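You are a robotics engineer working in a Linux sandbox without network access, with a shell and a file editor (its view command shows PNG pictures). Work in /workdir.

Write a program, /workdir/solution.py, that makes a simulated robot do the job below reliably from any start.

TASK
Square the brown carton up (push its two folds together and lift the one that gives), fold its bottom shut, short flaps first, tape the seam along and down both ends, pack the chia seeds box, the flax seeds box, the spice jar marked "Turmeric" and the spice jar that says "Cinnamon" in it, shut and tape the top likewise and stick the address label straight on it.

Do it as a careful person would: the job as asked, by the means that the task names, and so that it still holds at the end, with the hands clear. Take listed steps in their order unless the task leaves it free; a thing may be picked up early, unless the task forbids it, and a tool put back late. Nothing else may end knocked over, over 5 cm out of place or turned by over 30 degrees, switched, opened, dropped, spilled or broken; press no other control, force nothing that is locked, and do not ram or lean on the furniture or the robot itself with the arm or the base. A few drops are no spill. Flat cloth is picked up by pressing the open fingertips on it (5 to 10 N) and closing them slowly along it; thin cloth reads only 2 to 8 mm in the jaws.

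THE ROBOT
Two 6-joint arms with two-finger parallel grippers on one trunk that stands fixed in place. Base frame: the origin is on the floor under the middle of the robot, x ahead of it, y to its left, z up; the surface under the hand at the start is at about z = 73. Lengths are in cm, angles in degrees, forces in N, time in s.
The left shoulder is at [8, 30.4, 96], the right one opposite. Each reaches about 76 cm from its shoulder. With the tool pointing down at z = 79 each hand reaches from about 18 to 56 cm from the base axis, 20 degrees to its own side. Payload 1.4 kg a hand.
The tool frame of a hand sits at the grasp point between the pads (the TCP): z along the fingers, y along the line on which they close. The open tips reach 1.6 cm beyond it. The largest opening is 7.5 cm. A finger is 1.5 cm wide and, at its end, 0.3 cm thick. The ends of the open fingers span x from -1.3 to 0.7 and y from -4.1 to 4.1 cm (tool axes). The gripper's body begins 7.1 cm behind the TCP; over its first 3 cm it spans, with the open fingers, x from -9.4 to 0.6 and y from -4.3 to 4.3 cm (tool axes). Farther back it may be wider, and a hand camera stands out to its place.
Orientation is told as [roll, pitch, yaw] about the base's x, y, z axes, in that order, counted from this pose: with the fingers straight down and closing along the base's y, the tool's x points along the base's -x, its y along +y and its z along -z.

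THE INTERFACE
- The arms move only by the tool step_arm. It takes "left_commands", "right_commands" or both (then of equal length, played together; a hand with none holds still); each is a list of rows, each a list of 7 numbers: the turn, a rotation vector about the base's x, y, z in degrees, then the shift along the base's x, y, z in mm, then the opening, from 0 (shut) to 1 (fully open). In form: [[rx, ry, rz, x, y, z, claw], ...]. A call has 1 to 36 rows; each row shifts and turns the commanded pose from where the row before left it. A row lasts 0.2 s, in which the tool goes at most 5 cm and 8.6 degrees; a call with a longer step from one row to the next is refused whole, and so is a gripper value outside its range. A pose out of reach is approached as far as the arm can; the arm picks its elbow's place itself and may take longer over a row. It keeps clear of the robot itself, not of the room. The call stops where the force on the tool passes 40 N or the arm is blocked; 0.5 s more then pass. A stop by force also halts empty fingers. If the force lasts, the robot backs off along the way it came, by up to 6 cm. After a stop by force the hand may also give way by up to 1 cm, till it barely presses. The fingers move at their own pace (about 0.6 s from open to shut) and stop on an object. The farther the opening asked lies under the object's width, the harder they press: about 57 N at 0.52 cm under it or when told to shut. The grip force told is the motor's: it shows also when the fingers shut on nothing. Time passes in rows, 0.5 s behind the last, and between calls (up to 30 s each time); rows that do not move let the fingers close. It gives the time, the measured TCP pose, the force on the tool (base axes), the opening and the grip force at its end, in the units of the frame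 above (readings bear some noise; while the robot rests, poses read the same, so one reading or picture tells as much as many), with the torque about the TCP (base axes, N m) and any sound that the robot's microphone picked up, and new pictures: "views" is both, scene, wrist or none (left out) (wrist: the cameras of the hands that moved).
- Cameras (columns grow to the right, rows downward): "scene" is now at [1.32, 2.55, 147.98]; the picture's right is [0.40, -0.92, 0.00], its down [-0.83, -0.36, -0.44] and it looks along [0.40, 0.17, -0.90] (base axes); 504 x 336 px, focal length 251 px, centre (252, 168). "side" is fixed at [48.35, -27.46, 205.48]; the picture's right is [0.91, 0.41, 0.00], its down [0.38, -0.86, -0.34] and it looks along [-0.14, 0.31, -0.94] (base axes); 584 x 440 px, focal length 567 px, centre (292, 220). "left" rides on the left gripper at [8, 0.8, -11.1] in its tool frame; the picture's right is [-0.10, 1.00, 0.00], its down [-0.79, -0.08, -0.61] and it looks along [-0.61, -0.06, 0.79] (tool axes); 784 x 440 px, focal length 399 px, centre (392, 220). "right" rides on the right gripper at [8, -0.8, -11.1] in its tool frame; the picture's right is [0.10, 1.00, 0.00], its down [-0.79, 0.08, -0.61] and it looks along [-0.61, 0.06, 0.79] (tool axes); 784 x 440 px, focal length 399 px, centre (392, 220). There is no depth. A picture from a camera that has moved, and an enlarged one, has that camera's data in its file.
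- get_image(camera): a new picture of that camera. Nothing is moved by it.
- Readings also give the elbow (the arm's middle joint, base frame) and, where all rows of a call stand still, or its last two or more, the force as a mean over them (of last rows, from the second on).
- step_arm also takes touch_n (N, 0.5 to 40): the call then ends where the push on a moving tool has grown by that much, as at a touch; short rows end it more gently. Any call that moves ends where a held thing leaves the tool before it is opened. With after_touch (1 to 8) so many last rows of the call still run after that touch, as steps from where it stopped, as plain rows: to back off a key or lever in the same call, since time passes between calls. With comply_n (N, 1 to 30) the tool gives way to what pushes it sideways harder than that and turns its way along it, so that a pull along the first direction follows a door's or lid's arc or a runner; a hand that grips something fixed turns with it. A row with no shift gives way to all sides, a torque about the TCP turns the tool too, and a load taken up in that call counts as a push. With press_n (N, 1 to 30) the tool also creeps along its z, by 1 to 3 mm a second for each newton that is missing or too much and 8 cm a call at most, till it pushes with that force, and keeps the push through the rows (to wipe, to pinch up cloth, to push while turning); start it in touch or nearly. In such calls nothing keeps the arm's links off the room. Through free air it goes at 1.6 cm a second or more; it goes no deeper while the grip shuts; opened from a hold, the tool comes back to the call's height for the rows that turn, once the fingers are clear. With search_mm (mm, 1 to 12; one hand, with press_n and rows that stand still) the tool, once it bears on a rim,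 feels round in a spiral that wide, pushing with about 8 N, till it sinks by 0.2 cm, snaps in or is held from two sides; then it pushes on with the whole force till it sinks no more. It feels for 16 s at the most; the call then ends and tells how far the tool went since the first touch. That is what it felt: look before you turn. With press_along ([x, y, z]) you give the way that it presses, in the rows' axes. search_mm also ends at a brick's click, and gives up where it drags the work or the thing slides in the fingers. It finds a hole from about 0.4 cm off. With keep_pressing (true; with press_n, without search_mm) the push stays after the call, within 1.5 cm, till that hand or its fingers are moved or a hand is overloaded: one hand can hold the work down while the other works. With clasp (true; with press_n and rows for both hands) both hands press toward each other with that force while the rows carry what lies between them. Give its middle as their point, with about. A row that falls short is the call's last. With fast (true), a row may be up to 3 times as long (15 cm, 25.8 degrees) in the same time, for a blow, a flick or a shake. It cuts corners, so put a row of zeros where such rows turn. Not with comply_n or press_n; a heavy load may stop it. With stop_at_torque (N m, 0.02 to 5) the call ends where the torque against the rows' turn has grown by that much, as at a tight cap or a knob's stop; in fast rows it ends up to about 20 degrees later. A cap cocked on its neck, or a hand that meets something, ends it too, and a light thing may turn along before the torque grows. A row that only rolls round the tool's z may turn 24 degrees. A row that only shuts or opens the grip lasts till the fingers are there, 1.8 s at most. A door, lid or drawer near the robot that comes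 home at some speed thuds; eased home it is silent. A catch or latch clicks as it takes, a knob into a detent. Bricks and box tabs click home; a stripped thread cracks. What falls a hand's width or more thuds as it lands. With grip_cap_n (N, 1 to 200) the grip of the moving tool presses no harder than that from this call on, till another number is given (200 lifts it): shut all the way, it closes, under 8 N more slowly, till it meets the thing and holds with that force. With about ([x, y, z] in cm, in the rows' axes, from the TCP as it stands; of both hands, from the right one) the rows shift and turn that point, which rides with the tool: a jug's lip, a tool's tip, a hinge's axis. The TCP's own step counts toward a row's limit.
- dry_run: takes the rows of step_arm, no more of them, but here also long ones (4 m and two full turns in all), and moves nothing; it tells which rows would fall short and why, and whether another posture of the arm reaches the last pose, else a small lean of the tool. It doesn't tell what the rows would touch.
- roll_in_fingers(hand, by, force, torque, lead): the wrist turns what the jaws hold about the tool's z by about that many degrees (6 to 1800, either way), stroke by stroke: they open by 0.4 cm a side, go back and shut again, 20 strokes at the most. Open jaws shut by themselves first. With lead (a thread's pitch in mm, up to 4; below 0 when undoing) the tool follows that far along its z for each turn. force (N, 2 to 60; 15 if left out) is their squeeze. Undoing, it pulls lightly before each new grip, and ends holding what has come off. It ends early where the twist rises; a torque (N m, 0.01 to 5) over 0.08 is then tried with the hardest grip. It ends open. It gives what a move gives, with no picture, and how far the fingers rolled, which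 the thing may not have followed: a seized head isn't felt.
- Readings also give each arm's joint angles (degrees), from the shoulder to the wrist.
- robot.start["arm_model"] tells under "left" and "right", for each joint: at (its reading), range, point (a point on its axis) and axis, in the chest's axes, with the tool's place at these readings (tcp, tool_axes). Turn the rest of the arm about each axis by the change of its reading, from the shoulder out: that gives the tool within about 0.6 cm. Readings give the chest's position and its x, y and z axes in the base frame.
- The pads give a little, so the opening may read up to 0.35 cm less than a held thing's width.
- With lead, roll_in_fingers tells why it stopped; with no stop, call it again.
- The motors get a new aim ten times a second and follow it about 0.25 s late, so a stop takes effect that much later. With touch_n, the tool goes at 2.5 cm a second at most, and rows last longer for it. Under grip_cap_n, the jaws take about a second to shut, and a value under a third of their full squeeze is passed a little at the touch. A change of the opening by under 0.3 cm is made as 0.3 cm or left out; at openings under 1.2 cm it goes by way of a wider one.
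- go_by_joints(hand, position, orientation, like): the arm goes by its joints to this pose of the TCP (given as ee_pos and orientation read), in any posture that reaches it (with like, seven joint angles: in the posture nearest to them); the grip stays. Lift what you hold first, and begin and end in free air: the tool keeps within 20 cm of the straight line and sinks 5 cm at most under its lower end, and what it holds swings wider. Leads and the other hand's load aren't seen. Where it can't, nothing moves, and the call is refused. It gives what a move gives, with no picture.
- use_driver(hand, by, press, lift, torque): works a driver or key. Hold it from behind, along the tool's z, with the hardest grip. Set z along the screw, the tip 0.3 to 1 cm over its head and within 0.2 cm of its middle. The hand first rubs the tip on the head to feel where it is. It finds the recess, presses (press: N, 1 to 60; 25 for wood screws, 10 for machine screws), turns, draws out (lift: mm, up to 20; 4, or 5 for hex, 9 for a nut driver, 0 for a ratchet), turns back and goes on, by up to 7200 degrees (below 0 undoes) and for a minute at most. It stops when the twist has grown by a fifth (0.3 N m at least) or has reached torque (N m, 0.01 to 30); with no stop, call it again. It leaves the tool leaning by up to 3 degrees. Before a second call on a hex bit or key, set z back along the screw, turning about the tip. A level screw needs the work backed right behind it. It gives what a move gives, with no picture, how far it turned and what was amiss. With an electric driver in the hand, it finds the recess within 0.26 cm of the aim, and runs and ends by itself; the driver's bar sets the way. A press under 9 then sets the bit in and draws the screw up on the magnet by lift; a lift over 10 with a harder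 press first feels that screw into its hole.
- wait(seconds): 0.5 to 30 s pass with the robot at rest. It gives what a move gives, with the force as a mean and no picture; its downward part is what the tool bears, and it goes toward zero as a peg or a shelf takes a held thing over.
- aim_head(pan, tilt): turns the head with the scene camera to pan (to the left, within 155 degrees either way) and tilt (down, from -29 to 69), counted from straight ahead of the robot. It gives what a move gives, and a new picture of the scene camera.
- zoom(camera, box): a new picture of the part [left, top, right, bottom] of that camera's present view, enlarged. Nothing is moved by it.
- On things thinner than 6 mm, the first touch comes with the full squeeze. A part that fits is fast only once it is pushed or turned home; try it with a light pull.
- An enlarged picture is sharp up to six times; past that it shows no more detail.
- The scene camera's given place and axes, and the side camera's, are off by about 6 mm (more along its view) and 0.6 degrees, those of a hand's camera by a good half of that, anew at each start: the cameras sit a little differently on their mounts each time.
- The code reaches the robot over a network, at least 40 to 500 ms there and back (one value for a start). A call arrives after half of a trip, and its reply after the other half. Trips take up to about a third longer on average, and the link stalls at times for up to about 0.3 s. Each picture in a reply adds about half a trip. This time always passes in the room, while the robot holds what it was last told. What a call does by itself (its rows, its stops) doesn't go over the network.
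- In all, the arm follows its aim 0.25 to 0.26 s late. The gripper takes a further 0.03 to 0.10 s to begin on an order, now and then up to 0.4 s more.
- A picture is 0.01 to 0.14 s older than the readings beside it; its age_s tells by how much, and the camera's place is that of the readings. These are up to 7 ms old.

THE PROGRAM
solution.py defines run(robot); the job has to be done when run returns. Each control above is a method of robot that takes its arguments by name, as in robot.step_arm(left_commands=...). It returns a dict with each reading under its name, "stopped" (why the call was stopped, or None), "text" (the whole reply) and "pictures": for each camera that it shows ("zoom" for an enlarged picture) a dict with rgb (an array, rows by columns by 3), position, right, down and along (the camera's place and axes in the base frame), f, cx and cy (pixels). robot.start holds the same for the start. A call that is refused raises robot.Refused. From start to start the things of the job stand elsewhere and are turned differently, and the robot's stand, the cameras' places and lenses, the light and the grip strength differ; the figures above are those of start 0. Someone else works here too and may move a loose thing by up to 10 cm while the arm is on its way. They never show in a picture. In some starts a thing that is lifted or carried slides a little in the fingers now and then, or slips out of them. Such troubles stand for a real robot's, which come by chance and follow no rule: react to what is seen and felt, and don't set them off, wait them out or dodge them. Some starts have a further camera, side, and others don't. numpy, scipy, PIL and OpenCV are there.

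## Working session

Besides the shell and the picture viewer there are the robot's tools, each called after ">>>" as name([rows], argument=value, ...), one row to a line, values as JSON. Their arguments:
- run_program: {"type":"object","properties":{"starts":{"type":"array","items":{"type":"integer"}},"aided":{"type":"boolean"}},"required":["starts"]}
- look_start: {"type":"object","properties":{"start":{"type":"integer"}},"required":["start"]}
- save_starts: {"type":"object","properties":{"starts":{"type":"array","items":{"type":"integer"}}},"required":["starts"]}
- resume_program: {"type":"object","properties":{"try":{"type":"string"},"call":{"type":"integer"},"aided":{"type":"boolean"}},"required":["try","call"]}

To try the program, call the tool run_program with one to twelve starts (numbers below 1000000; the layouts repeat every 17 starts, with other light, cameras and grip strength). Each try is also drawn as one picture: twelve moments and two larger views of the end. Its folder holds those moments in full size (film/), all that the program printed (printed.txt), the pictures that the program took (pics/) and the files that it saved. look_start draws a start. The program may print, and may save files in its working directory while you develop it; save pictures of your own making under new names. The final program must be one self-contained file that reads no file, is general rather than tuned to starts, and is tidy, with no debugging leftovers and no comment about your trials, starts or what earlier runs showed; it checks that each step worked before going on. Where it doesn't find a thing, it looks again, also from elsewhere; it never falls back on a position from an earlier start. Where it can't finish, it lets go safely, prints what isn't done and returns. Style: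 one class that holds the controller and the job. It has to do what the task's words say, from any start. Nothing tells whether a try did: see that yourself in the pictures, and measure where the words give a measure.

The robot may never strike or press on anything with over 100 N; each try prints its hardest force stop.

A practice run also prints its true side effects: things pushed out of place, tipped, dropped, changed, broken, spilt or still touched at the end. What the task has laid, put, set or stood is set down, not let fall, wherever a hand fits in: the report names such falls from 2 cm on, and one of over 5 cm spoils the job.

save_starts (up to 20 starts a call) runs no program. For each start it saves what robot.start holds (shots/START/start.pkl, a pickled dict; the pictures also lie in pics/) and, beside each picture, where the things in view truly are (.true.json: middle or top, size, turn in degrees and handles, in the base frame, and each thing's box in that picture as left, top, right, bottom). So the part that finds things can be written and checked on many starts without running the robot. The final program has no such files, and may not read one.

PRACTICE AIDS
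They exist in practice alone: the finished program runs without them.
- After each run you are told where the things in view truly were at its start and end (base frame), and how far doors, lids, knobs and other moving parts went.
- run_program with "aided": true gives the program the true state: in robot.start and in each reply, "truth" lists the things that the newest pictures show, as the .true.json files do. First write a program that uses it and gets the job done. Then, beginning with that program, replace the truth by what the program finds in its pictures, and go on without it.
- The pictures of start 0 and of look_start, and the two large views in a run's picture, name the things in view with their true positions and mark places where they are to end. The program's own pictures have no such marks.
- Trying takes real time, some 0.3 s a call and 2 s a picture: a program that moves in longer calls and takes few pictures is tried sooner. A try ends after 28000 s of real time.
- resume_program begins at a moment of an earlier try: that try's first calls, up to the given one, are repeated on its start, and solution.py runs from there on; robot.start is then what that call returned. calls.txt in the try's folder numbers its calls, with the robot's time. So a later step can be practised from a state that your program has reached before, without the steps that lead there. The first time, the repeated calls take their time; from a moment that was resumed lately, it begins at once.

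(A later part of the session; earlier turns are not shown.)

```bash
cd /workdir && cat > /tmp/e.py <<'EOF'
from tools.ed import sub
sub('g_open.py','*back, back[-1] + 5 * up])','*back, back[-1] + 1.5 * (e + up)])')
sub('f_survey.py','if quality > 1.07:','if quality > 1.04:')
sub('f_survey.py','''        """Makes sure, with the hands already near, that a thing has not been moved since it was measured."""''','''        """Makes sure, with the hands already near, that a thing has not been moved. Returns the picture."""''')
sub('f_survey.py','''            raise Trouble(f'the {name} is no longer where it was')

''','''            raise Trouble(f'the {name} is no longer where it was')
        return picture

''')
sub('f_survey.py','''        self.confirm('carton', model(np.eye(4))[1], model)''','''        solids = carton_solids(self.carton)
        share = overlap(self.for_carton(self.confirm('carton', solids, model)), solids)
        self.note('overlap', share)
        if share < .35:
            raise Trouble('the carton is no longer where it was')''')
sub('dev/mockmore.py','Mock.confirm = lambda s, *a: None','Mock.confirm = Mock.confirm_carton = lambda s, *a: None')
EOF
PYTHONPATH=. python3 /tmp/e.py; (python3 tools/mock3.py dev/allm.py 0 1 2 3 4 5 6 > /tmp/o1 2>&1 & python3 tools/mock3.py dev/allm.py 7 8 9 10 11 12 13 > /tmp/o2 2>&1; wait); grep -v packed /tmp/o1 /tmp/o2 | cut -c1-200
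cat > /tmp/v.py <<'EOF'
from tools.data import *
import warnings; warnings.simplefilter('ignore')
for run,calls in (('070_start31',(302,)),('070_start32',(196,269,287)),('070_start17',None),('070_start20',None)):
    n=0
    for b,p,i in samples(run):
        if (i['call'] in calls if calls else i['kind']=='SEARCH' and n<2):
            n+=1; b.park=lambda *a:None; b.look=lambda *a,**k:p; b.note=lambda *a:print('   q=%.2f'%a[1],a[2]['frame'][:3,3],'yaw %.0f skew %.0f'%(yaw_of(a[2]['frame']),a[2]['skew']),a[2]['upper'].round(),end=' ')
            t=time.time(); print(run,i['call'],p['rgb'].shape,i['truth'])
            try: b.find_carton(b.carton)
            except Trouble as e: print(e,end='')
            print('%.0fs'%(time.time()-t))
EOF
./py /tmp/v.py
```

```text
/tmp/o1:0 mock ok t=1184 cpu=23
/tmp/o1:1 mock ok t=1158 cpu=19
/tmp/o1:2 mock ok t=1162 cpu=18
/tmp/o1:3 mock ok t=1181 cpu=19
/tmp/o1:4 mock ok t=1174 cpu=17
/tmp/o1:5 mock ok t=1166 cpu=17
/tmp/o1:6 mock ok t=1166 cpu=19
/tmp/o2:7 mock ok t=1144 cpu=23
/tmp/o2:8 mock ok t=1122 cpu=21
/tmp/o2:9 mock ok t=1165 cpu=20
/tmp/o2:10 mock ok t=1148 cpu=17
/tmp/o2:11 mock ok t=1134 cpu=16
/tmp/o2:12 mock ok t=1171 cpu=19
/tmp/o2:13 mock ok t=1161 cpu=17
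070_start31 302 (663, 1494, 3)   C=[60.3, -17.8, 86.5] yaw -95.0 tilt 180
   q=1.33 [ 61.45 -17.37  79.8 ] yaw -94 skew 90 [-0. -0. -0. -0.] 3s
070_start32 196 (663, 999, 3)   C=[42.5, -15.4, 84.4] yaw -86.0 tilt 90
   q=1.27 [ 50.13 -15.04  84.3 ] yaw -87 skew 90 [31. 83. 36. 86.] 11s
070_start32 269 (663, 999, 3)   C=[34.0, 0.8, 84.4] yaw -135.0 tilt 90
   q=1.15 [39.66 -3.97 84.3 ] yaw 44 skew 89 [35. 85. 42. 88.] 10s
070_start32 287 (663, 999, 3)   C=[34.0, 0.8, 84.4] yaw -135.0 tilt 90
   q=1.16 [39.65 -3.98 84.3 ] yaw 44 skew 89 [35. 85. 42. 89.] 10s
070_start17 166 (663, 999, 3)   C=[36.5, -15.9, 84.4] yaw -65.0 tilt 90 rightW=55
   q=1.28 [ 42.47 -13.05  84.3 ] yaw -66 skew 55 [-1. -1. -6. -2.] 11s
070_start17 194 (663, 999, 3)   C=[39.2, -17.2, 84.4] yaw -52.0 tilt 90
   q=1.25 [ 44.52 -13.25  84.3 ] yaw -52 skew 55 [ 0. -0. -4.  0.] 13s
070_start20 148 (663, 999, 3)   C=[41.0, -14.7, 84.4] yaw -63.0 tilt 90
   q=1.12 [ 49.15 -19.54  84.3 ] yaw 118 skew 54 [ -9. -11.   0.   5.] 12s
070_start20 173 (663, 999, 3)   C=[41.0, -14.7, 84.4] yaw -63.0 tilt 90
   q=1.17 [ 47.66 -11.45  84.3 ] yaw -63 skew 60 [ 1. -2. -3. -0.] 13s
```

```bash
cd /workdir && cat > /tmp/e.py <<'EOF'
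from tools.ed import sub
sub('m_job.py',"self.carton['upper'].min() == 90","self.carton['upper'].min() > 80")
sub('/workdir/build',"else: s+=open('src/z_run.py').read()","else: s=''.join(l for l in s.splitlines(True) if not l.lstrip().startswith('self.note('))+open('src/z_run.py').read()")
EOF
PYTHONPATH=. python3 /tmp/e.py; ./build && grep -c "note(" solution.py; python3 -m pyflakes solution.py 2>&1 | head; ./build dev/all.py
```

```text
0
python3.13: No module named pyflakes
```

>>> run_program(starts=[34,35,36,37,38,43,45,46,47,48,49,50], aided=true)

```text
start 34: the program ran to its end; ended at 1066 s after 404 calls; force stops 0; side effects: none; picture: runs/079_start34/film.png
truly, at the start (base frame, cm): brown carton middle [33.4, -1.2, 73.2], turned -84.0 degrees; chia seeds box middle [35.5, 38.9, 77.2], turned -134.0 degrees; brown carton inside top [29.2, -1.6, 79.8], turned -84.0 degrees; flax seeds box middle [27.5, 31.7, 77.2], turned -143.0 degrees; spice jar middle [29.7, 45.1, 77.0], turned -128.0 degrees; spice jar middle [21.9, 38.1, 77.0], turned -146.0 degrees; address label middle [38.3, 27.9, 81.0], turned -138.0 degrees; lid middle [29.7, 45.1, 79.9], turned -128.0 degrees; lid middle [21.9, 38.1, 79.9], turned -146.0 degrees; brown carton left bottom flap middle [25.4, 0.6, 73.8], turned to 0.0 degrees (shut 90.0, open 0.0); brown carton left wall middle [33.1, 1.3, 73.8], turned to 2.0 degrees (shut 90.0, open 0.0); brown carton front bottom flap middle [25.3, -2.0, 73.2], turned to 0.0 degrees (shut 90.0, open 0.0); parcel parts tray middle [34.3, 32.4, 73.4], turned -138.0 degrees; label feeder middle [40.9, 25.0, 77.2], turned -138.0 degrees; brown carton left top flap middle [40.8, 2.1, 73.8], turned to 0.0 degrees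 (shut 90.0, open 0.0); brown carton front top flap middle [41.5, -0.4, 73.2], turned to 0.0 degrees (shut 90.0, open 0.0)
truly, at the end (base frame, cm): brown carton middle [41.5, -15.3, 86.5], turned -91.0 degrees; chia seeds box middle [35.5, 38.9, 77.2], turned -134.0 degrees; brown carton inside top [45.7, -15.4, 79.9], turned -91.0 degrees; flax seeds box middle [27.5, 31.7, 77.2], turned -143.0 degrees; spice jar middle [29.7, 45.1, 77.0], turned -128.0 degrees; spice jar middle [21.9, 38.1, 77.0], turned -146.0 degrees; address label middle [38.3, 27.9, 81.0], turned -138.0 degrees; lid middle [29.7, 45.1, 79.9], turned -128.0 degrees; lid middle [21.9, 38.1, 79.9], turned -146.0 degrees; red tape gun middle [33.1, -43.9, 76.4], turned 15.0 degrees; parcel fittings tray middle [33.1, -42.7, 73.4], turned -89.0 degrees; parcel parts tray middle [34.3, 32.4, 73.4], turned -138.0 degrees; brown carton right top flap middle [33.6, -24.3, 79.9], turned to 0.0 degrees (shut 90.0, open 0.0); brown carton right wall middle [41.3, -24.5, 79.8], turned to 89.6 degrees (shut 90.0, open 0.0); label feeder middle [40.9, 25.0, 77.2], turned -138.0 degrees; brown carton front top flap middle [33.4, -15.1, 86.5], turned to 0.3 degrees (shut 90.0, open 0.0)
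truly, parts that move: brown carton left bottom flap turns from 90 (shut) to 0 (open) degrees: 0 at the start, -1.3 to 108.8 on the way, 89.9 at the end; brown carton left wall turns from 90 (shut) to 0 (open) degrees: 2 at the start, 2 to 89.6 on the way, 89.6 at the end; brown carton front bottom flap turns from 90 (shut) to 0 (open) degrees: 0 at the start, -5.5 to 90.4 on the way, 90.3 at the end; brown carton left top flap turns from 90 (shut) to 0 (open) degrees: 0 at the start, 0 to 0.1 on the way, 0.1 at the end; brown carton front top flap turns from 90 (shut) to 0 (open) degrees: 0 at the start, 0 to 1.5 on the way, 0.3 at the end; brown carton back bottom flap turns from 90 (shut) to 0 (open) degrees: 0 at the start, -15.6 to 90.4 on the way, 90.3 at the end; brown carton back wall turns from 90 (shut) to 0 (open) degrees: 178 at the start, 47.9 to 178 on the way, 90.4 at the end; brown carton back top flap turns from 90 (shut) to 0 (open) degrees: 0 at the start, 0 to 1.4 on the way, 0 at the end
   TROUBLE the left arm cannot reach that far
   TROUBLE found no way to stand the carton up
   TROUBLE found no way to stand the carton up
   TROUBLE found no way to stand the carton up
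Gave up: found no way to stand the carton up. Not done: stand the carton upright, pack the chia seeds box, pac

start 35: the program ran to its end; ended at 628 s after 273 calls; force stops 0; side effects: none; picture: runs/079_start35/film.png
truly, at the start (base frame, cm): brown carton middle [40.9, -8.2, 73.2], turned -102.0 degrees; chia seeds box middle [47.4, 16.7, 77.2], turned 97.0 degrees; brown carton inside top [36.8, -7.4, 79.8], turned -102.0 degrees; flax seeds box middle [46.8, 27.3, 77.2], turned 88.0 degrees; spice jar middle [55.9, 17.3, 77.0], turned 103.0 degrees; spice jar middle [55.3, 27.8, 77.0], turned 85.0 degrees; address label middle [37.0, 21.3, 81.0], turned 93.0 degrees; label feeder middle [33.2, 21.1, 77.2], turned 93.0 degrees; brown carton left bottom flap middle [33.8, -4.2, 73.8], turned to 0.0 degrees (shut 90.0, open 0.0); brown carton front bottom flap middle [32.9, -6.6, 73.2], turned to 0.0 degrees (shut 90.0, open 0.0); parcel parts tray middle [43.1, 21.6, 73.4], turned 93.0 degrees; lid middle [55.3, 27.8, 79.9], turned 85.0 degrees; brown carton back bottom flap middle [30.3, -19.3, 74.0], turned to 0.0 degrees (shut 90.0, open 0.0); brown carton left wall middle [41.4, -5.8, 73.8], turned to 2.0 degrees (shut 90.0, open 0.0); lid middle [55.9, 17.3, 79.9], turned 103.0 degrees; brown carton back wall middle [38.3, -20.9, 74.0], turned to 178.0 degrees (shut 90.0, open 0.0)
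truly, at the end (base frame, cm): brown carton middle [40.9, -8.2, 73.2], turned -102.0 degrees; chia seeds box middle [47.4, 16.7, 77.2], turned 97.0 degrees; brown carton inside top [36.8, -7.4, 79.8], turned -102.0 degrees; flax seeds box middle [46.8, 27.3, 77.2], turned 88.0 degrees; spice jar middle [55.9, 17.3, 77.0], turned 103.0 degrees; spice jar middle [55.3, 27.8, 77.0], turned 85.0 degrees; address label middle [37.0, 21.3, 81.0], turned 93.0 degrees; red tape gun middle [44.1, -48.7, 76.4], turned 11.0 degrees; parcel fittings tray middle [44.3, -49.2, 73.4], turned -79.0 degrees; label feeder middle [33.2, 21.1, 77.2], turned 93.0 degrees
truly, parts that move: brown carton left bottom flap turns from 90 (shut) to 0 (open) degrees: 0 at the start, 0 to 0 on the way, 0 at the end; brown carton front bottom flap turns from 90 (shut) to 0 (open) degrees: 0 at the start, 0 to 0 on the way, 0 at the end; brown carton back bottom flap turns from 90 (shut) to 0 (open) degrees: 0 at the start, 0 to 0 on the way, 0 at the end; brown carton left wall turns from 90 (shut) to 0 (open) degrees: 2 at the start, 2 to 2 on the way, 2 at the end; brown carton back wall turns from 90 (shut) to 0 (open) degrees: 178 at the start, 178 to 178 on the way, 178 at the end; brown carton left top flap turns from 90 (shut) to 0 (open) degrees: 0 at the start, 0 to 0 on the way, 0 at the end; brown carton front top flap turns from 90 (shut) to 0 (open) degrees: 0 at the start, 0 to 0 on the way, 0 at the end; brown carton back top flap turns from 90 (shut) to 0 (open) degrees: 0 at the start, 0 to 0 on the way, 0 at the end
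   TROUBLE did not find the trays
   TROUBLE did not find the trays
   TROUBLE did not find the trays
   TROUBLE did not find the trays
Gave up: did not find the trays. Not done: look the table over, square the carton up, stand the carton bottom

start 36: the program ran to its end; ended at 1893 s after 765 calls; force stops 0; side effects: none; picture: runs/079_start36/film.png
truly, at the start (base frame, cm): brown carton middle [40.4, -10.0, 73.2], turned -94.0 degrees; chia seeds box middle [32.5, 17.2, 77.2], turned 21.0 degrees; brown carton inside top [36.2, -9.7, 79.8], turned -94.0 degrees; flax seeds box middle [42.7, 20.3, 77.2], turned 12.0 degrees; spice jar middle [35.2, 9.1, 77.0], turned 27.0 degrees; spice jar middle [45.2, 12.2, 77.0], turned 9.0 degrees; address label middle [34.5, 28.4, 81.0], turned 17.0 degrees; brown carton left bottom flap middle [32.8, -6.9, 73.8], turned to 0.0 degrees (shut 90.0, open 0.0); brown carton front bottom flap middle [32.2, -9.4, 73.2], turned to 0.0 degrees (shut 90.0, open 0.0); lid middle [35.2, 9.1, 79.9], turned 27.0 degrees; label feeder middle [33.4, 32.0, 77.2], turned 17.0 degrees; brown carton left wall middle [40.5, -7.4, 73.8], turned to 2.0 degrees (shut 90.0, open 0.0); brown carton back bottom flap middle [31.4, -22.4, 74.0], turned to 0.0 degrees (shut 90.0, open 0.0); lid middle [45.2, 12.2, 79.9], turned 9.0 degrees; parcel parts tray middle [36.3, 22.5, 73.4], turned 17.0 degrees; brown carton back wall middle [39.5, -22.9, 74.0], turned to 178.0 degrees (shut 90.0, open 0.0)
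truly, at the end (base frame, cm): brown carton middle [50.4, -13.8, 78.0], turned -51.0 degrees; chia seeds box middle [49.3, -19.1, 77.4], turned -142.0 degrees; flax seeds box middle [44.9, -14.1, 77.4], turned 39.0 degrees; spice jar middle [44.7, -22.5, 77.2], turned 21.0 degrees; spice jar middle [41.6, -18.5, 77.1], turned 68.0 degrees; address label middle [47.7, -15.7, 83.0], turned -139.0 degrees; red tape gun middle [37.9, -45.5, 76.4], turned -3.0 degrees; parcel fittings tray middle [38.3, -45.6, 73.4], turned -93.0 degrees; label feeder middle [33.4, 32.0, 77.2], turned 17.0 degrees; brown carton back wall middle [40.0, -22.2, 78.0], turned to 90.3 degrees (shut 90.0, open 0.0); brown carton back top flap middle [42.6, -20.2, 82.8], turned to 90.2 degrees (shut 90.0, open 0.0); lid middle [44.7, -22.5, 80.2], turned 21.0 degrees
truly, parts that move: brown carton left bottom flap turns from 90 (shut) to 0 (open) degrees: 0 at the start, 0 to 109 on the way, 89.6 at the end; brown carton front bottom flap turns from 90 (shut) to 0 (open) degrees: 0 at the start, -1.5 to 90.4 on the way, 90 at the end; brown carton left wall turns from 90 (shut) to 0 (open) degrees: 2 at the start, 2 to 90.2 on the way, 89.7 at the end; brown carton back bottom flap turns from 90 (shut) to 0 (open) degrees: 0 at the start, -14.1 to 90.4 on the way, 90 at the end; brown carton back wall turns from 90 (shut) to 0 (open) degrees: 178 at the start, 46.2 to 178 on the way, 90.3 at the end; brown carton left top flap turns from 90 (shut) to 0 (open) degrees: 0 at the start, 0 to 99.9 on the way, 89.9 at the end; brown carton front top flap turns from 90 (shut) to 0 (open) degrees: 0 at the start, -10.8 to 90.4 on the way, 90.2 at the end; brown carton back top flap turns from 90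 (shut) to 0 (open) degrees: 0 at the start, 0 to 90.4 on the way, 90.2 at the end
   TROUBLE an arm was stopped: stopped in row 7 (right hand): the held thing left the tool; the commanded pose
   TROUBLE the long flaps did not shut
   TROUBLE the long flaps did not shut
   TROUBLE the long flaps did not shut
The carton is packed, taped and labelled.

start 37: the program ran to its end; ended at 1944 s after 752 calls; force stops 0; side effects: none; picture: runs/079_start37/film.png
truly, at the start (base frame, cm): brown carton middle [47.2, -14.4, 73.2], turned -86.0 degrees; chia seeds box middle [43.1, 16.8, 77.2], turned -76.0 degrees; brown carton inside top [43.0, -14.6, 79.8], turned -86.0 degrees; flax seeds box middle [45.0, 6.3, 77.2], turned -85.0 degrees; spice jar middle [34.7, 15.1, 77.0], turned -70.0 degrees; spice jar middle [36.6, 4.8, 77.0], turned -88.0 degrees; address label middle [53.9, 13.5, 81.0], turned -80.0 degrees; lid middle [36.6, 4.8, 79.9], turned -88.0 degrees; brown carton left bottom flap middle [39.4, -12.3, 73.8], turned to 0.0 degrees (shut 90.0, open 0.0); brown carton front bottom flap middle [39.1, -14.9, 73.2], turned to 0.0 degrees (shut 90.0, open 0.0); lid middle [34.7, 15.1, 79.9], turned -70.0 degrees; brown carton left wall middle [47.1, -11.9, 73.8], turned to 2.0 degrees (shut 90.0, open 0.0); brown carton back bottom flap middle [39.9, -27.8, 74.0], turned to 0.0 degrees (shut 90.0, open 0.0); brown carton back wall middle [48.0, -27.3, 74.0], turned to 178.0 degrees (shut 90.0, open 0.0); brown carton left top flap middle [54.8, -11.4, 73.8], turned to 0.0 degrees (shut 90.0, open 0.0); brown carton front top flap middle [55.4, -13.9, 73.2], turned to 0.0 degrees (shut 90.0, open 0.0)
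truly, at the end (base frame, cm): brown carton middle [55.4, -24.4, 78.0], turned -132.0 degrees; chia seeds box middle [43.1, 16.8, 77.2], turned -76.0 degrees; brown carton inside top [50.4, -20.0, 73.8], turned -132.0 degrees; flax seeds box middle [45.0, 6.3, 77.2], turned -85.0 degrees; spice jar middle [34.7, 15.1, 77.0], turned -70.0 degrees; spice jar middle [36.6, 4.8, 77.0], turned -88.0 degrees; address label middle [53.9, 13.5, 81.0], turned -80.0 degrees; red tape gun middle [48.9, -51.9, 76.4], turned 29.0 degrees; parcel fittings tray middle [48.9, -50.4, 73.4], turned -89.0 degrees; brown carton right top flap middle [44.3, -26.8, 85.7], turned to 0.0 degrees (shut 90.0, open 0.0); brown carton right wall middle [44.3, -26.8, 78.0], turned to 89.7 degrees (shut 90.0, open 0.0)
truly, parts that move: brown carton left bottom flap turns from 90 (shut) to 0 (open) degrees: 0 at the start, 0 to 100.7 on the way, 89.7 at the end; brown carton front bottom flap turns from 90 (shut) to 0 (open) degrees: 0 at the start, -2 to 90.4 on the way, 90.1 at the end; brown carton left wall turns from 90 (shut) to 0 (open) degrees: 2 at the start, 2 to 132.6 on the way, 89.7 at the end; brown carton back bottom flap turns from 90 (shut) to 0 (open) degrees: 0 at the start, -12.7 to 90.4 on the way, 90 at the end; brown carton back wall turns from 90 (shut) to 0 (open) degrees: 178 at the start, 47.4 to 178 on the way, 90.3 at the end; brown carton left top flap turns from 90 (shut) to 0 (open) degrees: 0 at the start, 0 to 7.6 on the way, 0.3 at the end; brown carton front top flap turns from 90 (shut) to 0 (open) degrees: 0 at the start, -9 to 1.6 on the way, -1 at the end; brown carton right bottom flap turns from 90 (shut) to 0 (open) degrees: -0 at the start, -0.4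 to 108.9 on the way, 89.7 at the end
   TROUBLE the long flaps did not shut
   TROUBLE the long flaps did not shut
   TROUBLE the long flaps did not shut
   TROUBLE the long flaps did not shut
Gave up: did not get hold of the flap. Not done: stand the carton upright, pack the chia seeds box, pack the f

start 38: the program ran to its end; ended at 1564 s after 628 calls; force stops 0; side effects: none; picture: runs/079_start38/film.png
truly, at the start (base frame, cm): brown carton middle [51.7, -6.3, 73.2], turned -82.0 degrees; chia seeds box middle [52.4, 25.7, 77.2], turned -93.0 degrees; brown carton inside top [47.5, -6.9, 79.8], turned -82.0 degrees; flax seeds box middle [51.0, 15.1, 77.2], turned -102.0 degrees; spice jar middle [44.0, 26.6, 77.0], turned -87.0 degrees; spice jar middle [42.6, 16.2, 77.0], turned -105.0 degrees; address label middle [61.7, 19.2, 81.0], turned -97.0 degrees; lid middle [44.0, 26.6, 79.9], turned -87.0 degrees; lid middle [42.6, 16.2, 79.9], turned -105.0 degrees; brown carton left bottom flap middle [43.7, -4.9, 73.8], turned to 0.0 degrees (shut 90.0, open 0.0); brown carton front bottom flap middle [43.7, -7.5, 73.2], turned to 0.0 degrees (shut 90.0, open 0.0); brown carton back bottom flap middle [45.5, -20.3, 74.0], turned to 0.0 degrees (shut 90.0, open 0.0); brown carton left wall middle [51.4, -3.8, 73.8], turned to 2.0 degrees (shut 90.0, open 0.0); parcel parts tray middle [55.7, 20.0, 73.4], turned -97.0 degrees; brown carton back wall middle [53.5, -19.2, 74.0], turned to 178.0 degrees (shut 90.0, open 0.0); brown carton left top flap middle [59.0, -2.7, 73.8], turned to 0.0 degrees (shut 90.0, open 0.0)
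truly, at the end (base frame, cm): brown carton middle [50.7, -14.2, 78.0], turned -50.0 degrees; chia seeds box middle [49.7, -19.8, 77.4], turned 40.0 degrees; brown carton inside top [45.7, -18.5, 73.8], turned -50.0 degrees; flax seeds box middle [45.6, -14.7, 77.4], turned 41.0 degrees; spice jar middle [44.9, -23.3, 77.2], turned -91.0 degrees; spice jar middle [41.3, -18.4, 77.2], turned -50.0 degrees; address label middle [61.7, 19.2, 81.0], turned -97.0 degrees; brown carton back wall middle [40.6, -22.9, 78.0], turned to 90.7 degrees (shut 90.0, open 0.0); parcel fittings tray middle [54.4, -44.2, 73.4], turned -89.0 degrees; lid middle [44.9, -23.3, 80.2], turned -91.0 degrees; brown carton back top flap middle [43.2, -20.8, 82.8], turned to 90.3 degrees (shut 90.0, open 0.0)
truly, parts that move: brown carton left bottom flap turns from 90 (shut) to 0 (open) degrees: 0 at the start, 0 to 108.9 on the way, 89.6 at the end; brown carton front bottom flap turns from 90 (shut) to 0 (open) degrees: 0 at the start, -2.5 to 90.4 on the way, 90 at the end; brown carton back bottom flap turns from 90 (shut) to 0 (open) degrees: 0 at the start, -13.4 to 90.4 on the way, 90 at the end; brown carton left wall turns from 90 (shut) to 0 (open) degrees: 2 at the start, 2 to 90 on the way, 89.3 at the end; brown carton back wall turns from 90 (shut) to 0 (open) degrees: 178 at the start, 46.2 to 178 on the way, 90.7 at the end; brown carton left top flap turns from 90 (shut) to 0 (open) degrees: 0 at the start, 0 to 100.1 on the way, 90 at the end; brown carton front top flap turns from 90 (shut) to 0 (open) degrees: 0 at the start, -11.9 to 90.4 on the way, 90.3 at the end; brown carton right bottom flap turns from 90 (shut) to 0 (open) degrees: -0 at the start, -2.6 to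 108.2 on the way, 89.8 at the end
   TROUBLE an arm was stopped: stopped in row 6 (left hand): the held thing left the tool; the commanded pose 
   TROUBLE an arm was stopped: out of reach
   TROUBLE found no way to fold a flap
   TROUBLE found no way to fold a flap
Gave up: did not get hold of the flap. Not done: tape the top, stick the label on, put the tape gun back, take

start 43: the program ran to its end; ended at 439 s after 179 calls; force stops 0; side effects: none; picture: runs/079_start43/film.png
truly, at the start (base frame, cm): brown carton middle [42.8, -20.7, 73.2], turned -42.0 degrees; chia seeds box middle [34.0, 11.9, 77.2], turned 4.0 degrees; brown carton inside top [40.0, -23.9, 79.8], turned -42.0 degrees; flax seeds box middle [44.7, 11.9, 77.2], turned -5.0 degrees; spice jar middle [34.3, 3.4, 77.0], turned 10.0 degrees; spice jar middle [44.8, 3.4, 77.0], turned -8.0 degrees; address label middle [39.2, 22.0, 81.0], turned 0.0 degrees; lid middle [34.3, 3.4, 79.9], turned 10.0 degrees; lid middle [44.8, 3.4, 79.9], turned -8.0 degrees; parcel parts tray middle [39.2, 15.9, 73.4], turned 0.0 degrees; brown carton left wall middle [41.0, -19.0, 73.8], turned to 2.0 degrees (shut 90.0, open 0.0); label feeder middle [39.2, 25.8, 77.2], turned 0.0 degrees; brown carton left bottom flap middle [35.7, -24.8, 73.8], turned to 0.0 degrees (shut 90.0, open 0.0); brown carton left top flap middle [46.2, -13.3, 73.8], turned to 0.0 degrees (shut 90.0, open 0.0); brown carton front bottom flap middle [37.3, -26.7, 73.2], turned to 0.0 degrees (shut 90.0, open 0.0); brown carton front top flap middle [48.3, -14.7, 73.2], turned to 0.0 degrees (shut 90.0, open 0.0)
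truly, at the end (base frame, cm): brown carton middle [51.0, -15.7, 73.2], turned -83.0 degrees; chia seeds box middle [34.0, 11.9, 77.2], turned 4.0 degrees; brown carton inside top [46.8, -16.2, 79.8], turned -83.0 degrees; flax seeds box middle [44.7, 11.9, 77.2], turned -5.0 degrees; spice jar middle [34.3, 3.4, 77.0], turned 10.0 degrees; spice jar middle [44.8, 3.4, 77.0], turned -8.0 degrees; address label middle [39.2, 22.0, 81.0], turned 0.0 degrees; red tape gun middle [43.0, -55.8, 76.4], turned 2.0 degrees; parcel fittings tray middle [43.2, -56.3, 73.4], turned -88.0 degrees; label feeder middle [39.2, 25.8, 77.2], turned 0.0 degrees; brown carton right bottom flap middle [44.5, -27.0, 79.7], turned to 0.0 degrees (shut 90.0, open 0.0)
truly, parts that move: brown carton left wall turns from 90 (shut) to 0 (open) degrees: 2 at the start, 2 to 126.1 on the way, 79 at the end; brown carton left bottom flap turns from 90 (shut) to 0 (open) degrees: 0 at the start, 0 to 0.5 on the way, 0.4 at the end; brown carton left top flap turns from 90 (shut) to 0 (open) degrees: 0 at the start, 0 to 0 on the way, 0 at the end; brown carton front bottom flap turns from 90 (shut) to 0 (open) degrees: 0 at the start, 0 to 0 on the way, 0 at the end; brown carton front top flap turns from 90 (shut) to 0 (open) degrees: 0 at the start, 0 to 0 on the way, 0 at the end; brown carton back wall turns from 90 (shut) to 0 (open) degrees: 178 at the start, 53.9 to 178 on the way, 101 at the end; brown carton back bottom flap turns from 90 (shut) to 0 (open) degrees: 0 at the start, 0 to 0 on the way, 0 at the end; brown carton back top flap turns from 90 (shut) to 0 (open) degrees: 0 at the start, 0 to 0 on the way, 0 at the end
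   TROUBLE found no way to push the fold
   TROUBLE found no way to push the fold
   TROUBLE found no way to push the fold
   TROUBLE found no way to push the fold
Gave up: found no way to push the fold. Not done: square the carton up, stand the carton bottom up, fold the s

start 45: the program ran to its end; ended at 1261 s after 493 calls; force stops 0; side effects: none; picture: runs/079_start45/film.png
truly, at the start (base frame, cm): brown carton middle [41.4, -8.6, 73.2], turned -72.0 degrees; chia seeds box middle [46.1, 31.5, 77.2], turned -137.0 degrees; brown carton inside top [37.3, -9.9, 79.8], turned -72.0 degrees; flax seeds box middle [37.8, 24.7, 77.2], turned -146.0 degrees; spice jar middle [40.6, 37.9, 77.0], turned -131.0 degrees; spice jar middle [32.4, 31.3, 77.0], turned -149.0 degrees; address label middle [48.4, 20.3, 81.0], turned -141.0 degrees; brown carton left bottom flap middle [33.2, -8.5, 73.8], turned to 0.0 degrees (shut 90.0, open 0.0); brown carton front bottom flap middle [33.6, -11.1, 73.2], turned to 0.0 degrees (shut 90.0, open 0.0); brown carton left wall middle [40.6, -6.2, 73.8], turned to 2.0 degrees (shut 90.0, open 0.0); lid middle [32.4, 31.3, 79.9], turned -149.0 degrees; lid middle [40.6, 37.9, 79.9], turned -131.0 degrees; brown carton left top flap middle [48.0, -3.9, 73.8], turned to 0.0 degrees (shut 90.0, open 0.0); brown carton front top flap middle [49.1, -6.1, 73.2], turned to 0.0 degrees (shut 90.0, open 0.0); brown carton back bottom flap middle [37.5, -23.4, 74.0], turned to 0.0 degrees (shut 90.0, open 0.0); brown carton back wall middle [45.3, -21.0, 74.0], turned to 178.0 degrees (shut 90.0, open 0.0)
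truly, at the end (base frame, cm): brown carton middle [40.9, -12.5, 78.0], turned -100.0 degrees; chia seeds box middle [35.5, -14.8, 77.4], turned 171.0 degrees; brown carton inside top [34.4, -11.3, 73.8], turned -100.0 degrees; flax seeds box middle [37.1, -8.7, 77.4], turned 169.0 degrees; spice jar middle [40.1, 38.2, 77.0], turned -133.0 degrees; spice jar middle [32.4, 31.3, 77.0], turned -149.0 degrees; address label middle [48.4, 20.3, 81.0], turned -141.0 degrees; lid middle [40.1, 38.2, 79.9], turned -133.0 degrees; lid middle [32.4, 31.3, 79.9], turned -149.0 degrees; red tape gun middle [42.0, -47.7, 76.4], turned 25.0 degrees; parcel fittings tray middle [44.4, -46.3, 73.4], turned -88.0 degrees; brown carton right top flap middle [32.7, -20.5, 85.7], turned to -0.0 degrees (shut 90.0, open 0.0); brown carton right wall middle [32.7, -20.5, 78.0], turned to 88.5 degrees (shut 90.0, open 0.0)
truly, parts that move: brown carton left bottom flap turns from 90 (shut) to 0 (open) degrees: 0 at the start, 0 to 100.5 on the way, 89.8 at the end; brown carton front bottom flap turns from 90 (shut) to 0 (open) degrees: 0 at the start, -5.3 to 90.4 on the way, 90.2 at the end; brown carton left wall turns from 90 (shut) to 0 (open) degrees: 2 at the start, 2 to 127 on the way, 88.5 at the end; brown carton left top flap turns from 90 (shut) to 0 (open) degrees: 0 at the start, 0 to 0 on the way, 0 at the end; brown carton front top flap turns from 90 (shut) to 0 (open) degrees: 0 at the start, -11.7 to 3.7 on the way, 1.1 at the end; brown carton back bottom flap turns from 90 (shut) to 0 (open) degrees: 0 at the start, -13 to 90.4 on the way, 90.1 at the end; brown carton back wall turns from 90 (shut) to 0 (open) degrees: 178 at the start, 53 to 178 on the way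, 91.5 at the end; brown carton back top flap turns from 90 (shut) to 0 (open) degrees: 0 at the start, -0.4 to 2.8 on the way, 1.3 at the end
   TROUBLE something is in the way of the left hand
   TROUBLE an arm was stopped: stopped in row 5 (left hand): the held thing left the tool; the commanded pose 
   TROUBLE something is in the way of the left hand
   TROUBLE something is in the way of the left hand
Gave up: something is in the way of the left hand. Not done: pack the turmeric jar, pack the cinnamon jar, fol

start 46: the program ran to its end; ended at 1563 s after 589 calls; force stops 0; side effects: none; picture: runs/079_start46/film.png
truly, at the start (base frame, cm): brown carton middle [40.8, -10.3, 73.2], turned 5.0 degrees; chia seeds box middle [40.4, 27.9, 77.2], turned -20.0 degrees; brown carton inside top [41.2, -14.5, 79.8], turned 5.0 degrees; flax seeds box middle [50.2, 23.5, 77.2], turned -29.0 degrees; spice jar middle [37.2, 20.0, 77.0], turned -14.0 degrees; spice jar middle [46.8, 15.8, 77.0], turned -32.0 degrees; address label middle [49.3, 35.0, 81.0], turned -24.0 degrees; brown carton left top flap middle [37.7, -2.8, 73.8], turned to 0.0 degrees (shut 90.0, open 0.0); brown carton left wall middle [38.3, -10.5, 73.8], turned to 2.0 degrees (shut 90.0, open 0.0); brown carton front top flap middle [40.1, -2.2, 73.2], turned to 0.0 degrees (shut 90.0, open 0.0); brown carton left bottom flap middle [39.0, -18.3, 73.8], turned to 0.0 degrees (shut 90.0, open 0.0); brown carton front bottom flap middle [41.5, -18.4, 73.2], turned to 0.0 degrees (shut 90.0, open 0.0); lid middle [37.2, 20.0, 79.9], turned -14.0 degrees; lid middle [46.8, 15.8, 79.9], turned -32.0 degrees; brown carton back top flap middle [53.1, -1.1, 74.0], turned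 to 0.0 degrees (shut 90.0, open 0.0); brown carton back wall middle [53.8, -9.2, 74.0], turned to 178.0 degrees (shut 90.0, open 0.0)
truly, at the end (base frame, cm): brown carton middle [48.6, -13.9, 78.0], turned -49.0 degrees; chia seeds box middle [47.7, -19.2, 77.4], turned 42.0 degrees; brown carton inside top [43.6, -18.3, 73.8], turned -49.0 degrees; flax seeds box middle [43.4, -14.6, 77.4], turned 42.0 degrees; spice jar middle [43.1, -23.3, 77.2], turned 44.0 degrees; spice jar middle [39.0, -18.4, 77.2], turned 14.0 degrees; address label middle [45.0, -16.2, 83.0], turned -139.0 degrees; red tape gun middle [43.3, -47.3, 76.4], turned 4.0 degrees; parcel fittings tray middle [43.1, -47.3, 73.4], turned -87.0 degrees; brown carton back wall middle [38.6, -22.7, 78.0], turned to 90.4 degrees (shut 90.0, open 0.0); lid middle [43.1, -23.3, 80.2], turned 44.0 degrees; brown carton back top flap middle [41.1, -20.5, 82.8], turned to 90.2 degrees (shut 90.0, open 0.0); label feeder middle [50.6, 32.0, 77.2], turned -30.0 degrees
truly, parts that move: brown carton left top flap turns from 90 (shut) to 0 (open) degrees: 0 at the start, 0 to 99.9 on the way, 89.9 at the end; brown carton left wall turns from 90 (shut) to 0 (open) degrees: 2 at the start, 2 to 135 on the way, 89.6 at the end; brown carton front top flap turns from 90 (shut) to 0 (open) degrees: 0 at the start, -10.5 to 90.4 on the way, 90.2 at the end; brown carton left bottom flap turns from 90 (shut) to 0 (open) degrees: 0 at the start, -0.4 to 111.5 on the way, 89.6 at the end; brown carton front bottom flap turns from 90 (shut) to 0 (open) degrees: 0 at the start, -1.5 to 90.4 on the way, 90 at the end; brown carton back top flap turns from 90 (shut) to 0 (open) degrees: 0 at the start, -21.4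 to 90.4 on the way, 90.2 at the end; brown carton back wall turns from 90 (shut) to 0 (open) degrees: 178 at the start, 45 to 178 on the way, 90.4 at the end; brown carton back bottom flap turns from 90 (shut) to 0 (open) degrees: 0 at the start, -14.1 to 90.4 on the way, 90 at the end
The carton is packed, taped and labelled.

start 47: the program ran to its end; ended at 1742 s after 685 calls; force stops 0; side effects: none; picture: runs/079_start47/film.png
truly, at the start (base frame, cm): brown carton middle [51.3, -6.8, 73.2], turned -70.0 degrees; chia seeds box middle [55.8, 38.9, 77.2], turned -172.0 degrees; brown carton inside top [47.3, -8.3, 79.8], turned -70.0 degrees; flax seeds box middle [45.1, 38.1, 77.2], turned 179.0 degrees; spice jar middle [55.0, 47.4, 77.0], turned -166.0 degrees; spice jar middle [44.5, 46.6, 77.0], turned 176.0 degrees; address label middle [51.3, 28.4, 81.0], turned -176.0 degrees; brown carton left bottom flap middle [43.1, -7.1, 73.8], turned to 0.0 degrees (shut 90.0, open 0.0); brown carton front bottom flap middle [43.6, -9.6, 73.2], turned to 0.0 degrees (shut 90.0, open 0.0); lid middle [44.5, 46.6, 79.9], turned 176.0 degrees; brown carton left wall middle [50.4, -4.5, 73.8], turned to 2.0 degrees (shut 90.0, open 0.0); brown carton back bottom flap middle [48.0, -21.8, 74.0], turned to 0.0 degrees (shut 90.0, open 0.0); brown carton left top flap middle [57.7, -1.9, 73.8], turned to 0.0 degrees (shut 90.0, open 0.0); lid middle [55.0, 47.4, 79.9], turned -166.0 degrees; brown carton front top flap middle [58.9, -4.1, 73.2], turned to 0.0 degrees (shut 90.0, open 0.0); brown carton back wall middle [55.6, -19.1, 74.0], turned to 178.0 degrees (shut 90.0, open 0.0)
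truly, at the end (base frame, cm): brown carton middle [49.9, -13.7, 78.0], turned -48.0 degrees; chia seeds box middle [48.9, -19.6, 77.4], turned -141.0 degrees; brown carton inside top [44.9, -18.1, 73.8], turned -48.0 degrees; flax seeds box middle [45.4, -15.2, 77.3], turned -138.0 degrees; spice jar middle [44.8, -23.0, 77.2], turned -147.0 degrees; spice jar middle [40.4, -18.2, 77.2], turned -173.0 degrees; address label middle [51.3, 28.4, 81.0], turned -176.0 degrees; red tape gun middle [50.4, -49.3, 76.4], turned 33.0 degrees; parcel fittings tray middle [49.3, -45.0, 73.4], turned -86.0 degrees; brown carton back wall middle [39.9, -22.6, 78.0], turned to 90.4 degrees (shut 90.0, open 0.0); brown carton back top flap middle [42.4, -20.4, 82.8], turned to 90.3 degrees (shut 90.0, open 0.0); lid middle [44.8, -23.0, 80.2], turned -147.0 degrees
truly, parts that move: brown carton left bottom flap turns from 90 (shut) to 0 (open) degrees: 0 at the start, 0 to 106.7 on the way, 89.6 at the end; brown carton front bottom flap turns from 90 (shut) to 0 (open) degrees: 0 at the start, -1.9 to 90.4 on the way, 90 at the end; brown carton left wall turns from 90 (shut) to 0 (open) degrees: 2 at the start, 2 to 128.5 on the way, 89.6 at the end; brown carton back bottom flap turns from 90 (shut) to 0 (open) degrees: 0 at the start, -13 to 90.4 on the way, 90 at the end; brown carton left top flap turns from 90 (shut) to 0 (open) degrees: 0 at the start, -1.3 to 99.7 on the way, 89.9 at the end; brown carton front top flap turns from 90 (shut) to 0 (open) degrees: 0 at the start, -49.1 to 90.4 on the way, 90.3 at the end; brown carton back wall turns from 90 (shut) to 0 (open) degrees: 178 at the start, 45.1 to 178 on the way, 90.4 at the end; brown carton right bottom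 flap turns from 90 (shut) to 0 (open) degrees: -0 at the start, -1.9 to 109.7 on the way, 89.7 at the end
   TROUBLE did not get hold of the flap
   TROUBLE did not get hold of the flap
   TROUBLE an arm was stopped: stopped in row 6 (left hand): the held thing left the tool; the commanded pose 
   TROUBLE an arm was stopped: stopped in row 5 (left hand): the held thing left the tool; the commanded pose 
Gave up: found no way to fold a flap. Not done: tape the top, stick the label on, put the tape gun back, take

start 48: the program ran to its end; ended at 1328 s after 527 calls; force stops 0; side effects: none; picture: runs/079_start48/film.png
truly, at the start (base frame, cm): brown carton middle [39.9, -26.1, 73.2], turned -88.0 degrees; chia seeds box middle [42.0, 12.3, 77.2], turned -93.0 degrees; brown carton inside top [35.7, -26.2, 79.9], turned -88.0 degrees; flax seeds box middle [40.7, 1.6, 77.2], turned -102.0 degrees; spice jar middle [33.5, 13.1, 77.0], turned -87.0 degrees; spice jar middle [32.2, 2.7, 77.0], turned -105.0 degrees; address label middle [51.4, 5.8, 81.0], turned -97.0 degrees; lid middle [33.5, 13.1, 79.9], turned -87.0 degrees; lid middle [32.2, 2.7, 79.9], turned -105.0 degrees; parcel parts tray middle [45.3, 6.6, 73.4], turned -97.0 degrees; brown carton left bottom flap middle [32.1, -23.8, 73.8], turned to 0.0 degrees (shut 90.0, open 0.0); brown carton front bottom flap middle [31.8, -26.3, 73.2], turned to -0.0 degrees (shut 90.0, open 0.0); brown carton left wall middle [39.8, -23.6, 73.8], turned to 2.0 degrees (shut 90.0, open 0.0); label feeder middle [55.1, 5.4, 77.2], turned -97.0 degrees; brown carton back bottom flap middle [32.2, -39.3, 74.0], turned to 0.0 degrees (shut 90.0, open 0.0); brown carton back wall middle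 [40.3, -39.1, 74.0], turned to 178.0 degrees (shut 90.0, open 0.0)
truly, at the end (base frame, cm): brown carton middle [49.0, -15.5, 78.0], turned -50.0 degrees; chia seeds box middle [47.6, -21.1, 77.4], turned -137.0 degrees; brown carton inside top [43.9, -19.7, 73.8], turned -50.0 degrees; flax seeds box middle [43.8, -15.9, 77.4], turned 38.0 degrees; spice jar middle [43.4, -24.7, 77.2], turned -108.0 degrees; spice jar middle [39.3, -19.6, 77.2], turned -111.0 degrees; address label middle [51.4, 5.8, 81.0], turned -97.0 degrees; red tape gun middle [43.8, -63.0, 76.4], turned 20.0 degrees; parcel fittings tray middle [43.2, -61.9, 73.4], turned -89.0 degrees; brown carton back top flap middle [38.8, -24.1, 86.1], turned to -0.4 degrees (shut 90.0, open 0.0); brown carton back wall middle [38.8, -24.1, 78.0], turned to 90.5 degrees (shut 90.0, open 0.0); lid middle [43.4, -24.7, 80.2], turned -108.0 degrees; brown carton right top flap middle [48.0, -24.7, 84.1], turned to 58.7 degrees (shut 90.0, open 0.0)
truly, parts that move: brown carton left bottom flap turns from 90 (shut) to 0 (open) degrees: 0 at the start, -0.4 to 108.3 on the way, 89.7 at the end; brown carton front bottom flap turns from 90 (shut) to 0 (open) degrees: -0 at the start, -1.5 to 90.4 on the way, 90.2 at the end; brown carton left wall turns from 90 (shut) to 0 (open) degrees: 2 at the start, 2 to 135 on the way, 89.5 at the end; brown carton back bottom flap turns from 90 (shut) to 0 (open) degrees: 0 at the start, -14 to 90.4 on the way, 90 at the end; brown carton back wall turns from 90 (shut) to 0 (open) degrees: 178 at the start, 45 to 178 on the way, 90.5 at the end; brown carton left top flap turns from 90 (shut) to 0 (open) degrees: 0 at the start, 0 to 100.2 on the way, 58.9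 at the end; brown carton front top flap turns from 90 (shut) to 0 (open) degrees: -0 at the start, -10.9 to 1.4 on the way, 0.9 at the end; brown carton back top flap turns from 90 (shut) to 0 (open) degrees: 0 at the start, -2.9 to 1.6 on the way, -0.4 at the end
   TROUBLE found no way to fold a flap
   TROUBLE found no way to fold a flap
   TROUBLE found no way to fold a flap
   TROUBLE found no way to fold a flap
Gave up: found no way to fold a flap. Not done: fold the long top flaps, tape the top, stick the label on, put

start 49: the program ran to its end; ended at 2144 s after 792 calls; force stops 0; side effects: none; picture: runs/079_start49/film.png
truly, at the start (base frame, cm): brown carton middle [51.7, -17.8, 73.2], turned -101.0 degrees; chia seeds box middle [50.8, 9.1, 77.2], turned 46.0 degrees; brown carton inside top [47.6, -17.0, 79.8], turned -101.0 degrees; flax seeds box middle [58.8, 16.2, 77.2], turned 37.0 degrees; spice jar middle [56.6, 2.9, 77.0], turned 52.0 degrees; spice jar middle [64.4, 9.9, 77.0], turned 34.0 degrees; address label middle [47.9, 20.1, 81.0], turned 42.0 degrees; brown carton left bottom flap middle [44.6, -13.9, 73.8], turned to 0.0 degrees (shut 90.0, open 0.0); brown carton front bottom flap middle [43.7, -16.3, 73.2], turned to 0.0 degrees (shut 90.0, open 0.0); brown carton back bottom flap middle [41.2, -29.0, 74.0], turned to 0.0 degrees (shut 90.0, open 0.0); brown carton left wall middle [52.2, -15.4, 73.8], turned to 2.0 degrees (shut 90.0, open 0.0); brown carton back wall middle [49.2, -30.6, 74.0], turned to 178.0 degrees (shut 90.0, open 0.0); brown carton left top flap middle [59.8, -16.9, 73.8], turned to 0.0 degrees (shut 90.0, open 0.0); lid middle [56.6, 2.9, 79.9], turned 52.0 degrees;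 brown carton front top flap middle [59.7, -19.4, 73.2], turned to 0.0 degrees (shut 90.0, open 0.0); brown carton back top flap middle [57.2, -32.2, 74.0], turned to 0.0 degrees (shut 90.0, open 0.0)
truly, at the end (base frame, cm): brown carton middle [52.9, -13.2, 78.0], turned -48.0 degrees; chia seeds box middle [51.5, -19.1, 77.4], turned -138.0 degrees; brown carton inside top [48.0, -17.7, 73.8], turned -48.0 degrees; flax seeds box middle [46.8, -14.1, 77.4], turned 41.0 degrees; spice jar middle [47.3, -22.6, 77.2], turned -55.0 degrees; spice jar middle [42.6, -17.4, 77.2], turned -60.0 degrees; address label middle [48.0, 20.1, 81.0], turned 42.0 degrees; parcel fittings tray middle [53.3, -56.9, 73.4], turned -88.0 degrees; brown carton back top flap middle [44.6, -20.8, 85.3], turned to 40.0 degrees (shut 90.0, open 0.0)
truly, parts that move: brown carton left bottom flap turns from 90 (shut) to 0 (open) degrees: 0 at the start, -0.6 to 110.4 on the way, 89.6 at the end; brown carton front bottom flap turns from 90 (shut) to 0 (open) degrees: 0 at the start, -21.9 to 90.4 on the way, 90 at the end; brown carton back bottom flap turns from 90 (shut) to 0 (open) degrees: 0 at the start, -13.7 to 90.4 on the way, 90 at the end; brown carton left wall turns from 90 (shut) to 0 (open) degrees: 2 at the start, 2 to 135 on the way, 89.8 at the end; brown carton back wall turns from 90 (shut) to 0 (open) degrees: 178 at the start, 45 to 178 on the way, 90.2 at the end; brown carton left top flap turns from 90 (shut) to 0 (open) degrees: 0 at the start, 0 to 92.5 on the way, 85.2 at the end; brown carton front top flap turns from 90 (shut) to 0 (open) degrees: 0 at the start, -9.6 to 74.7 on the way, 37.8 at the end; brown carton back top flap turns from 90 (shut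) to 0 (open) degrees: 0 at the start, -1.5 to 74.3 on the way, 40 at the end
   TROUBLE the long flaps did not shut
   TROUBLE the long flaps did not shut
   TROUBLE an arm was stopped: out of reach
   TROUBLE found no way to take the tape gun
Gave up: found no way to take the tape gun. Not done: tape the top, stick the label on, put the tape gun back,

start 50: the program ran to its end; ended at 1491 s after 562 calls; force stops 0; side effects: none; picture: runs/079_start50/film.png
truly, at the start (base frame, cm): brown carton middle [45.8, -10.5, 73.2], turned -88.0 degrees; chia seeds box middle [38.1, 24.2, 77.2], turned -19.0 degrees; brown carton inside top [41.5, -10.6, 79.8], turned -88.0 degrees; flax seeds box middle [47.9, 20.0, 77.2], turned -28.0 degrees; spice jar middle [34.9, 16.3, 77.0], turned -13.0 degrees; spice jar middle [44.5, 12.2, 77.0], turned -31.0 degrees; address label middle [46.9, 31.4, 81.0], turned -23.0 degrees; brown carton left bottom flap middle [37.9, -8.2, 73.8], turned to 0.0 degrees (shut 90.0, open 0.0); brown carton front bottom flap middle [37.6, -10.7, 73.2], turned to 0.0 degrees (shut 90.0, open 0.0); brown carton left wall middle [45.7, -8.0, 73.8], turned to 2.0 degrees (shut 90.0, open 0.0); brown carton back bottom flap middle [38.0, -23.7, 74.0], turned to 0.0 degrees (shut 90.0, open 0.0); brown carton back wall middle [46.2, -23.5, 74.0], turned to 178.0 degrees (shut 90.0, open 0.0); lid middle [44.5, 12.2, 79.9], turned -31.0 degrees; lid middle [34.9, 16.3, 79.9], turned -13.0 degrees; brown carton left top flap middle [53.4, -7.7, 73.8], turned to 0.0 degrees (shut 90.0, open 0.0); brown carton front top flap middle [53.9, -10.2, 73.2], turned to 0.0 degrees (shut 90.0, open 0.0)
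truly, at the end (base frame, cm): brown carton middle [50.7, -13.4, 78.0], turned -50.0 degrees; chia seeds box middle [49.6, -18.7, 77.4], turned 41.0 degrees; brown carton inside top [45.6, -17.6, 73.8], turned -50.0 degrees; flax seeds box middle [45.6, -13.7, 77.4], turned 40.0 degrees; spice jar middle [45.3, -22.6, 77.2], turned 57.0 degrees; spice jar middle [41.3, -17.5, 77.2], turned 39.0 degrees; address label middle [47.4, -15.1, 83.0], turned -140.0 degrees; red tape gun middle [44.2, -46.3, 76.4], turned -8.0 degrees; parcel fittings tray middle [44.3, -46.9, 73.4], turned -98.0 degrees; label feeder middle [47.3, 32.8, 77.2], turned -33.0 degrees; brown carton back wall middle [40.5, -22.1, 78.0], turned to 90.6 degrees (shut 90.0, open 0.0); brown carton back top flap middle [43.1, -19.9, 82.8], turned to 90.2 degrees (shut 90.0, open 0.0); lid middle [45.2, -22.6, 80.2], turned 57.0 degrees
truly, parts that move: brown carton left bottom flap turns from 90 (shut) to 0 (open) degrees: 0 at the start, 0 to 109 on the way, 89.6 at the end; brown carton front bottom flap turns from 90 (shut) to 0 (open) degrees: 0 at the start, -1.5 to 90.4 on the way, 90 at the end; brown carton left wall turns from 90 (shut) to 0 (open) degrees: 2 at the start, 2 to 91.5 on the way, 89.4 at the end; brown carton back bottom flap turns from 90 (shut) to 0 (open) degrees: 0 at the start, -14.2 to 90.4 on the way, 90 at the end; brown carton back wall turns from 90 (shut) to 0 (open) degrees: 178 at the start, 45 to 178 on the way, 90.6 at the end; brown carton left top flap turns from 90 (shut) to 0 (open) degrees: 0 at the start, 0 to 100.2 on the way, 89.9 at the end; brown carton front top flap turns from 90 (shut) to 0 (open) degrees: 0 at the start, -9.8 to 90.4 on the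 way, 90.2 at the end; brown carton right bottom flap turns from 90 (shut) to 0 (open) degrees: -0 at the start, -0.9 to 108.2 on the way, 89.6 at the end
The carton is packed, taped and labelled.
```

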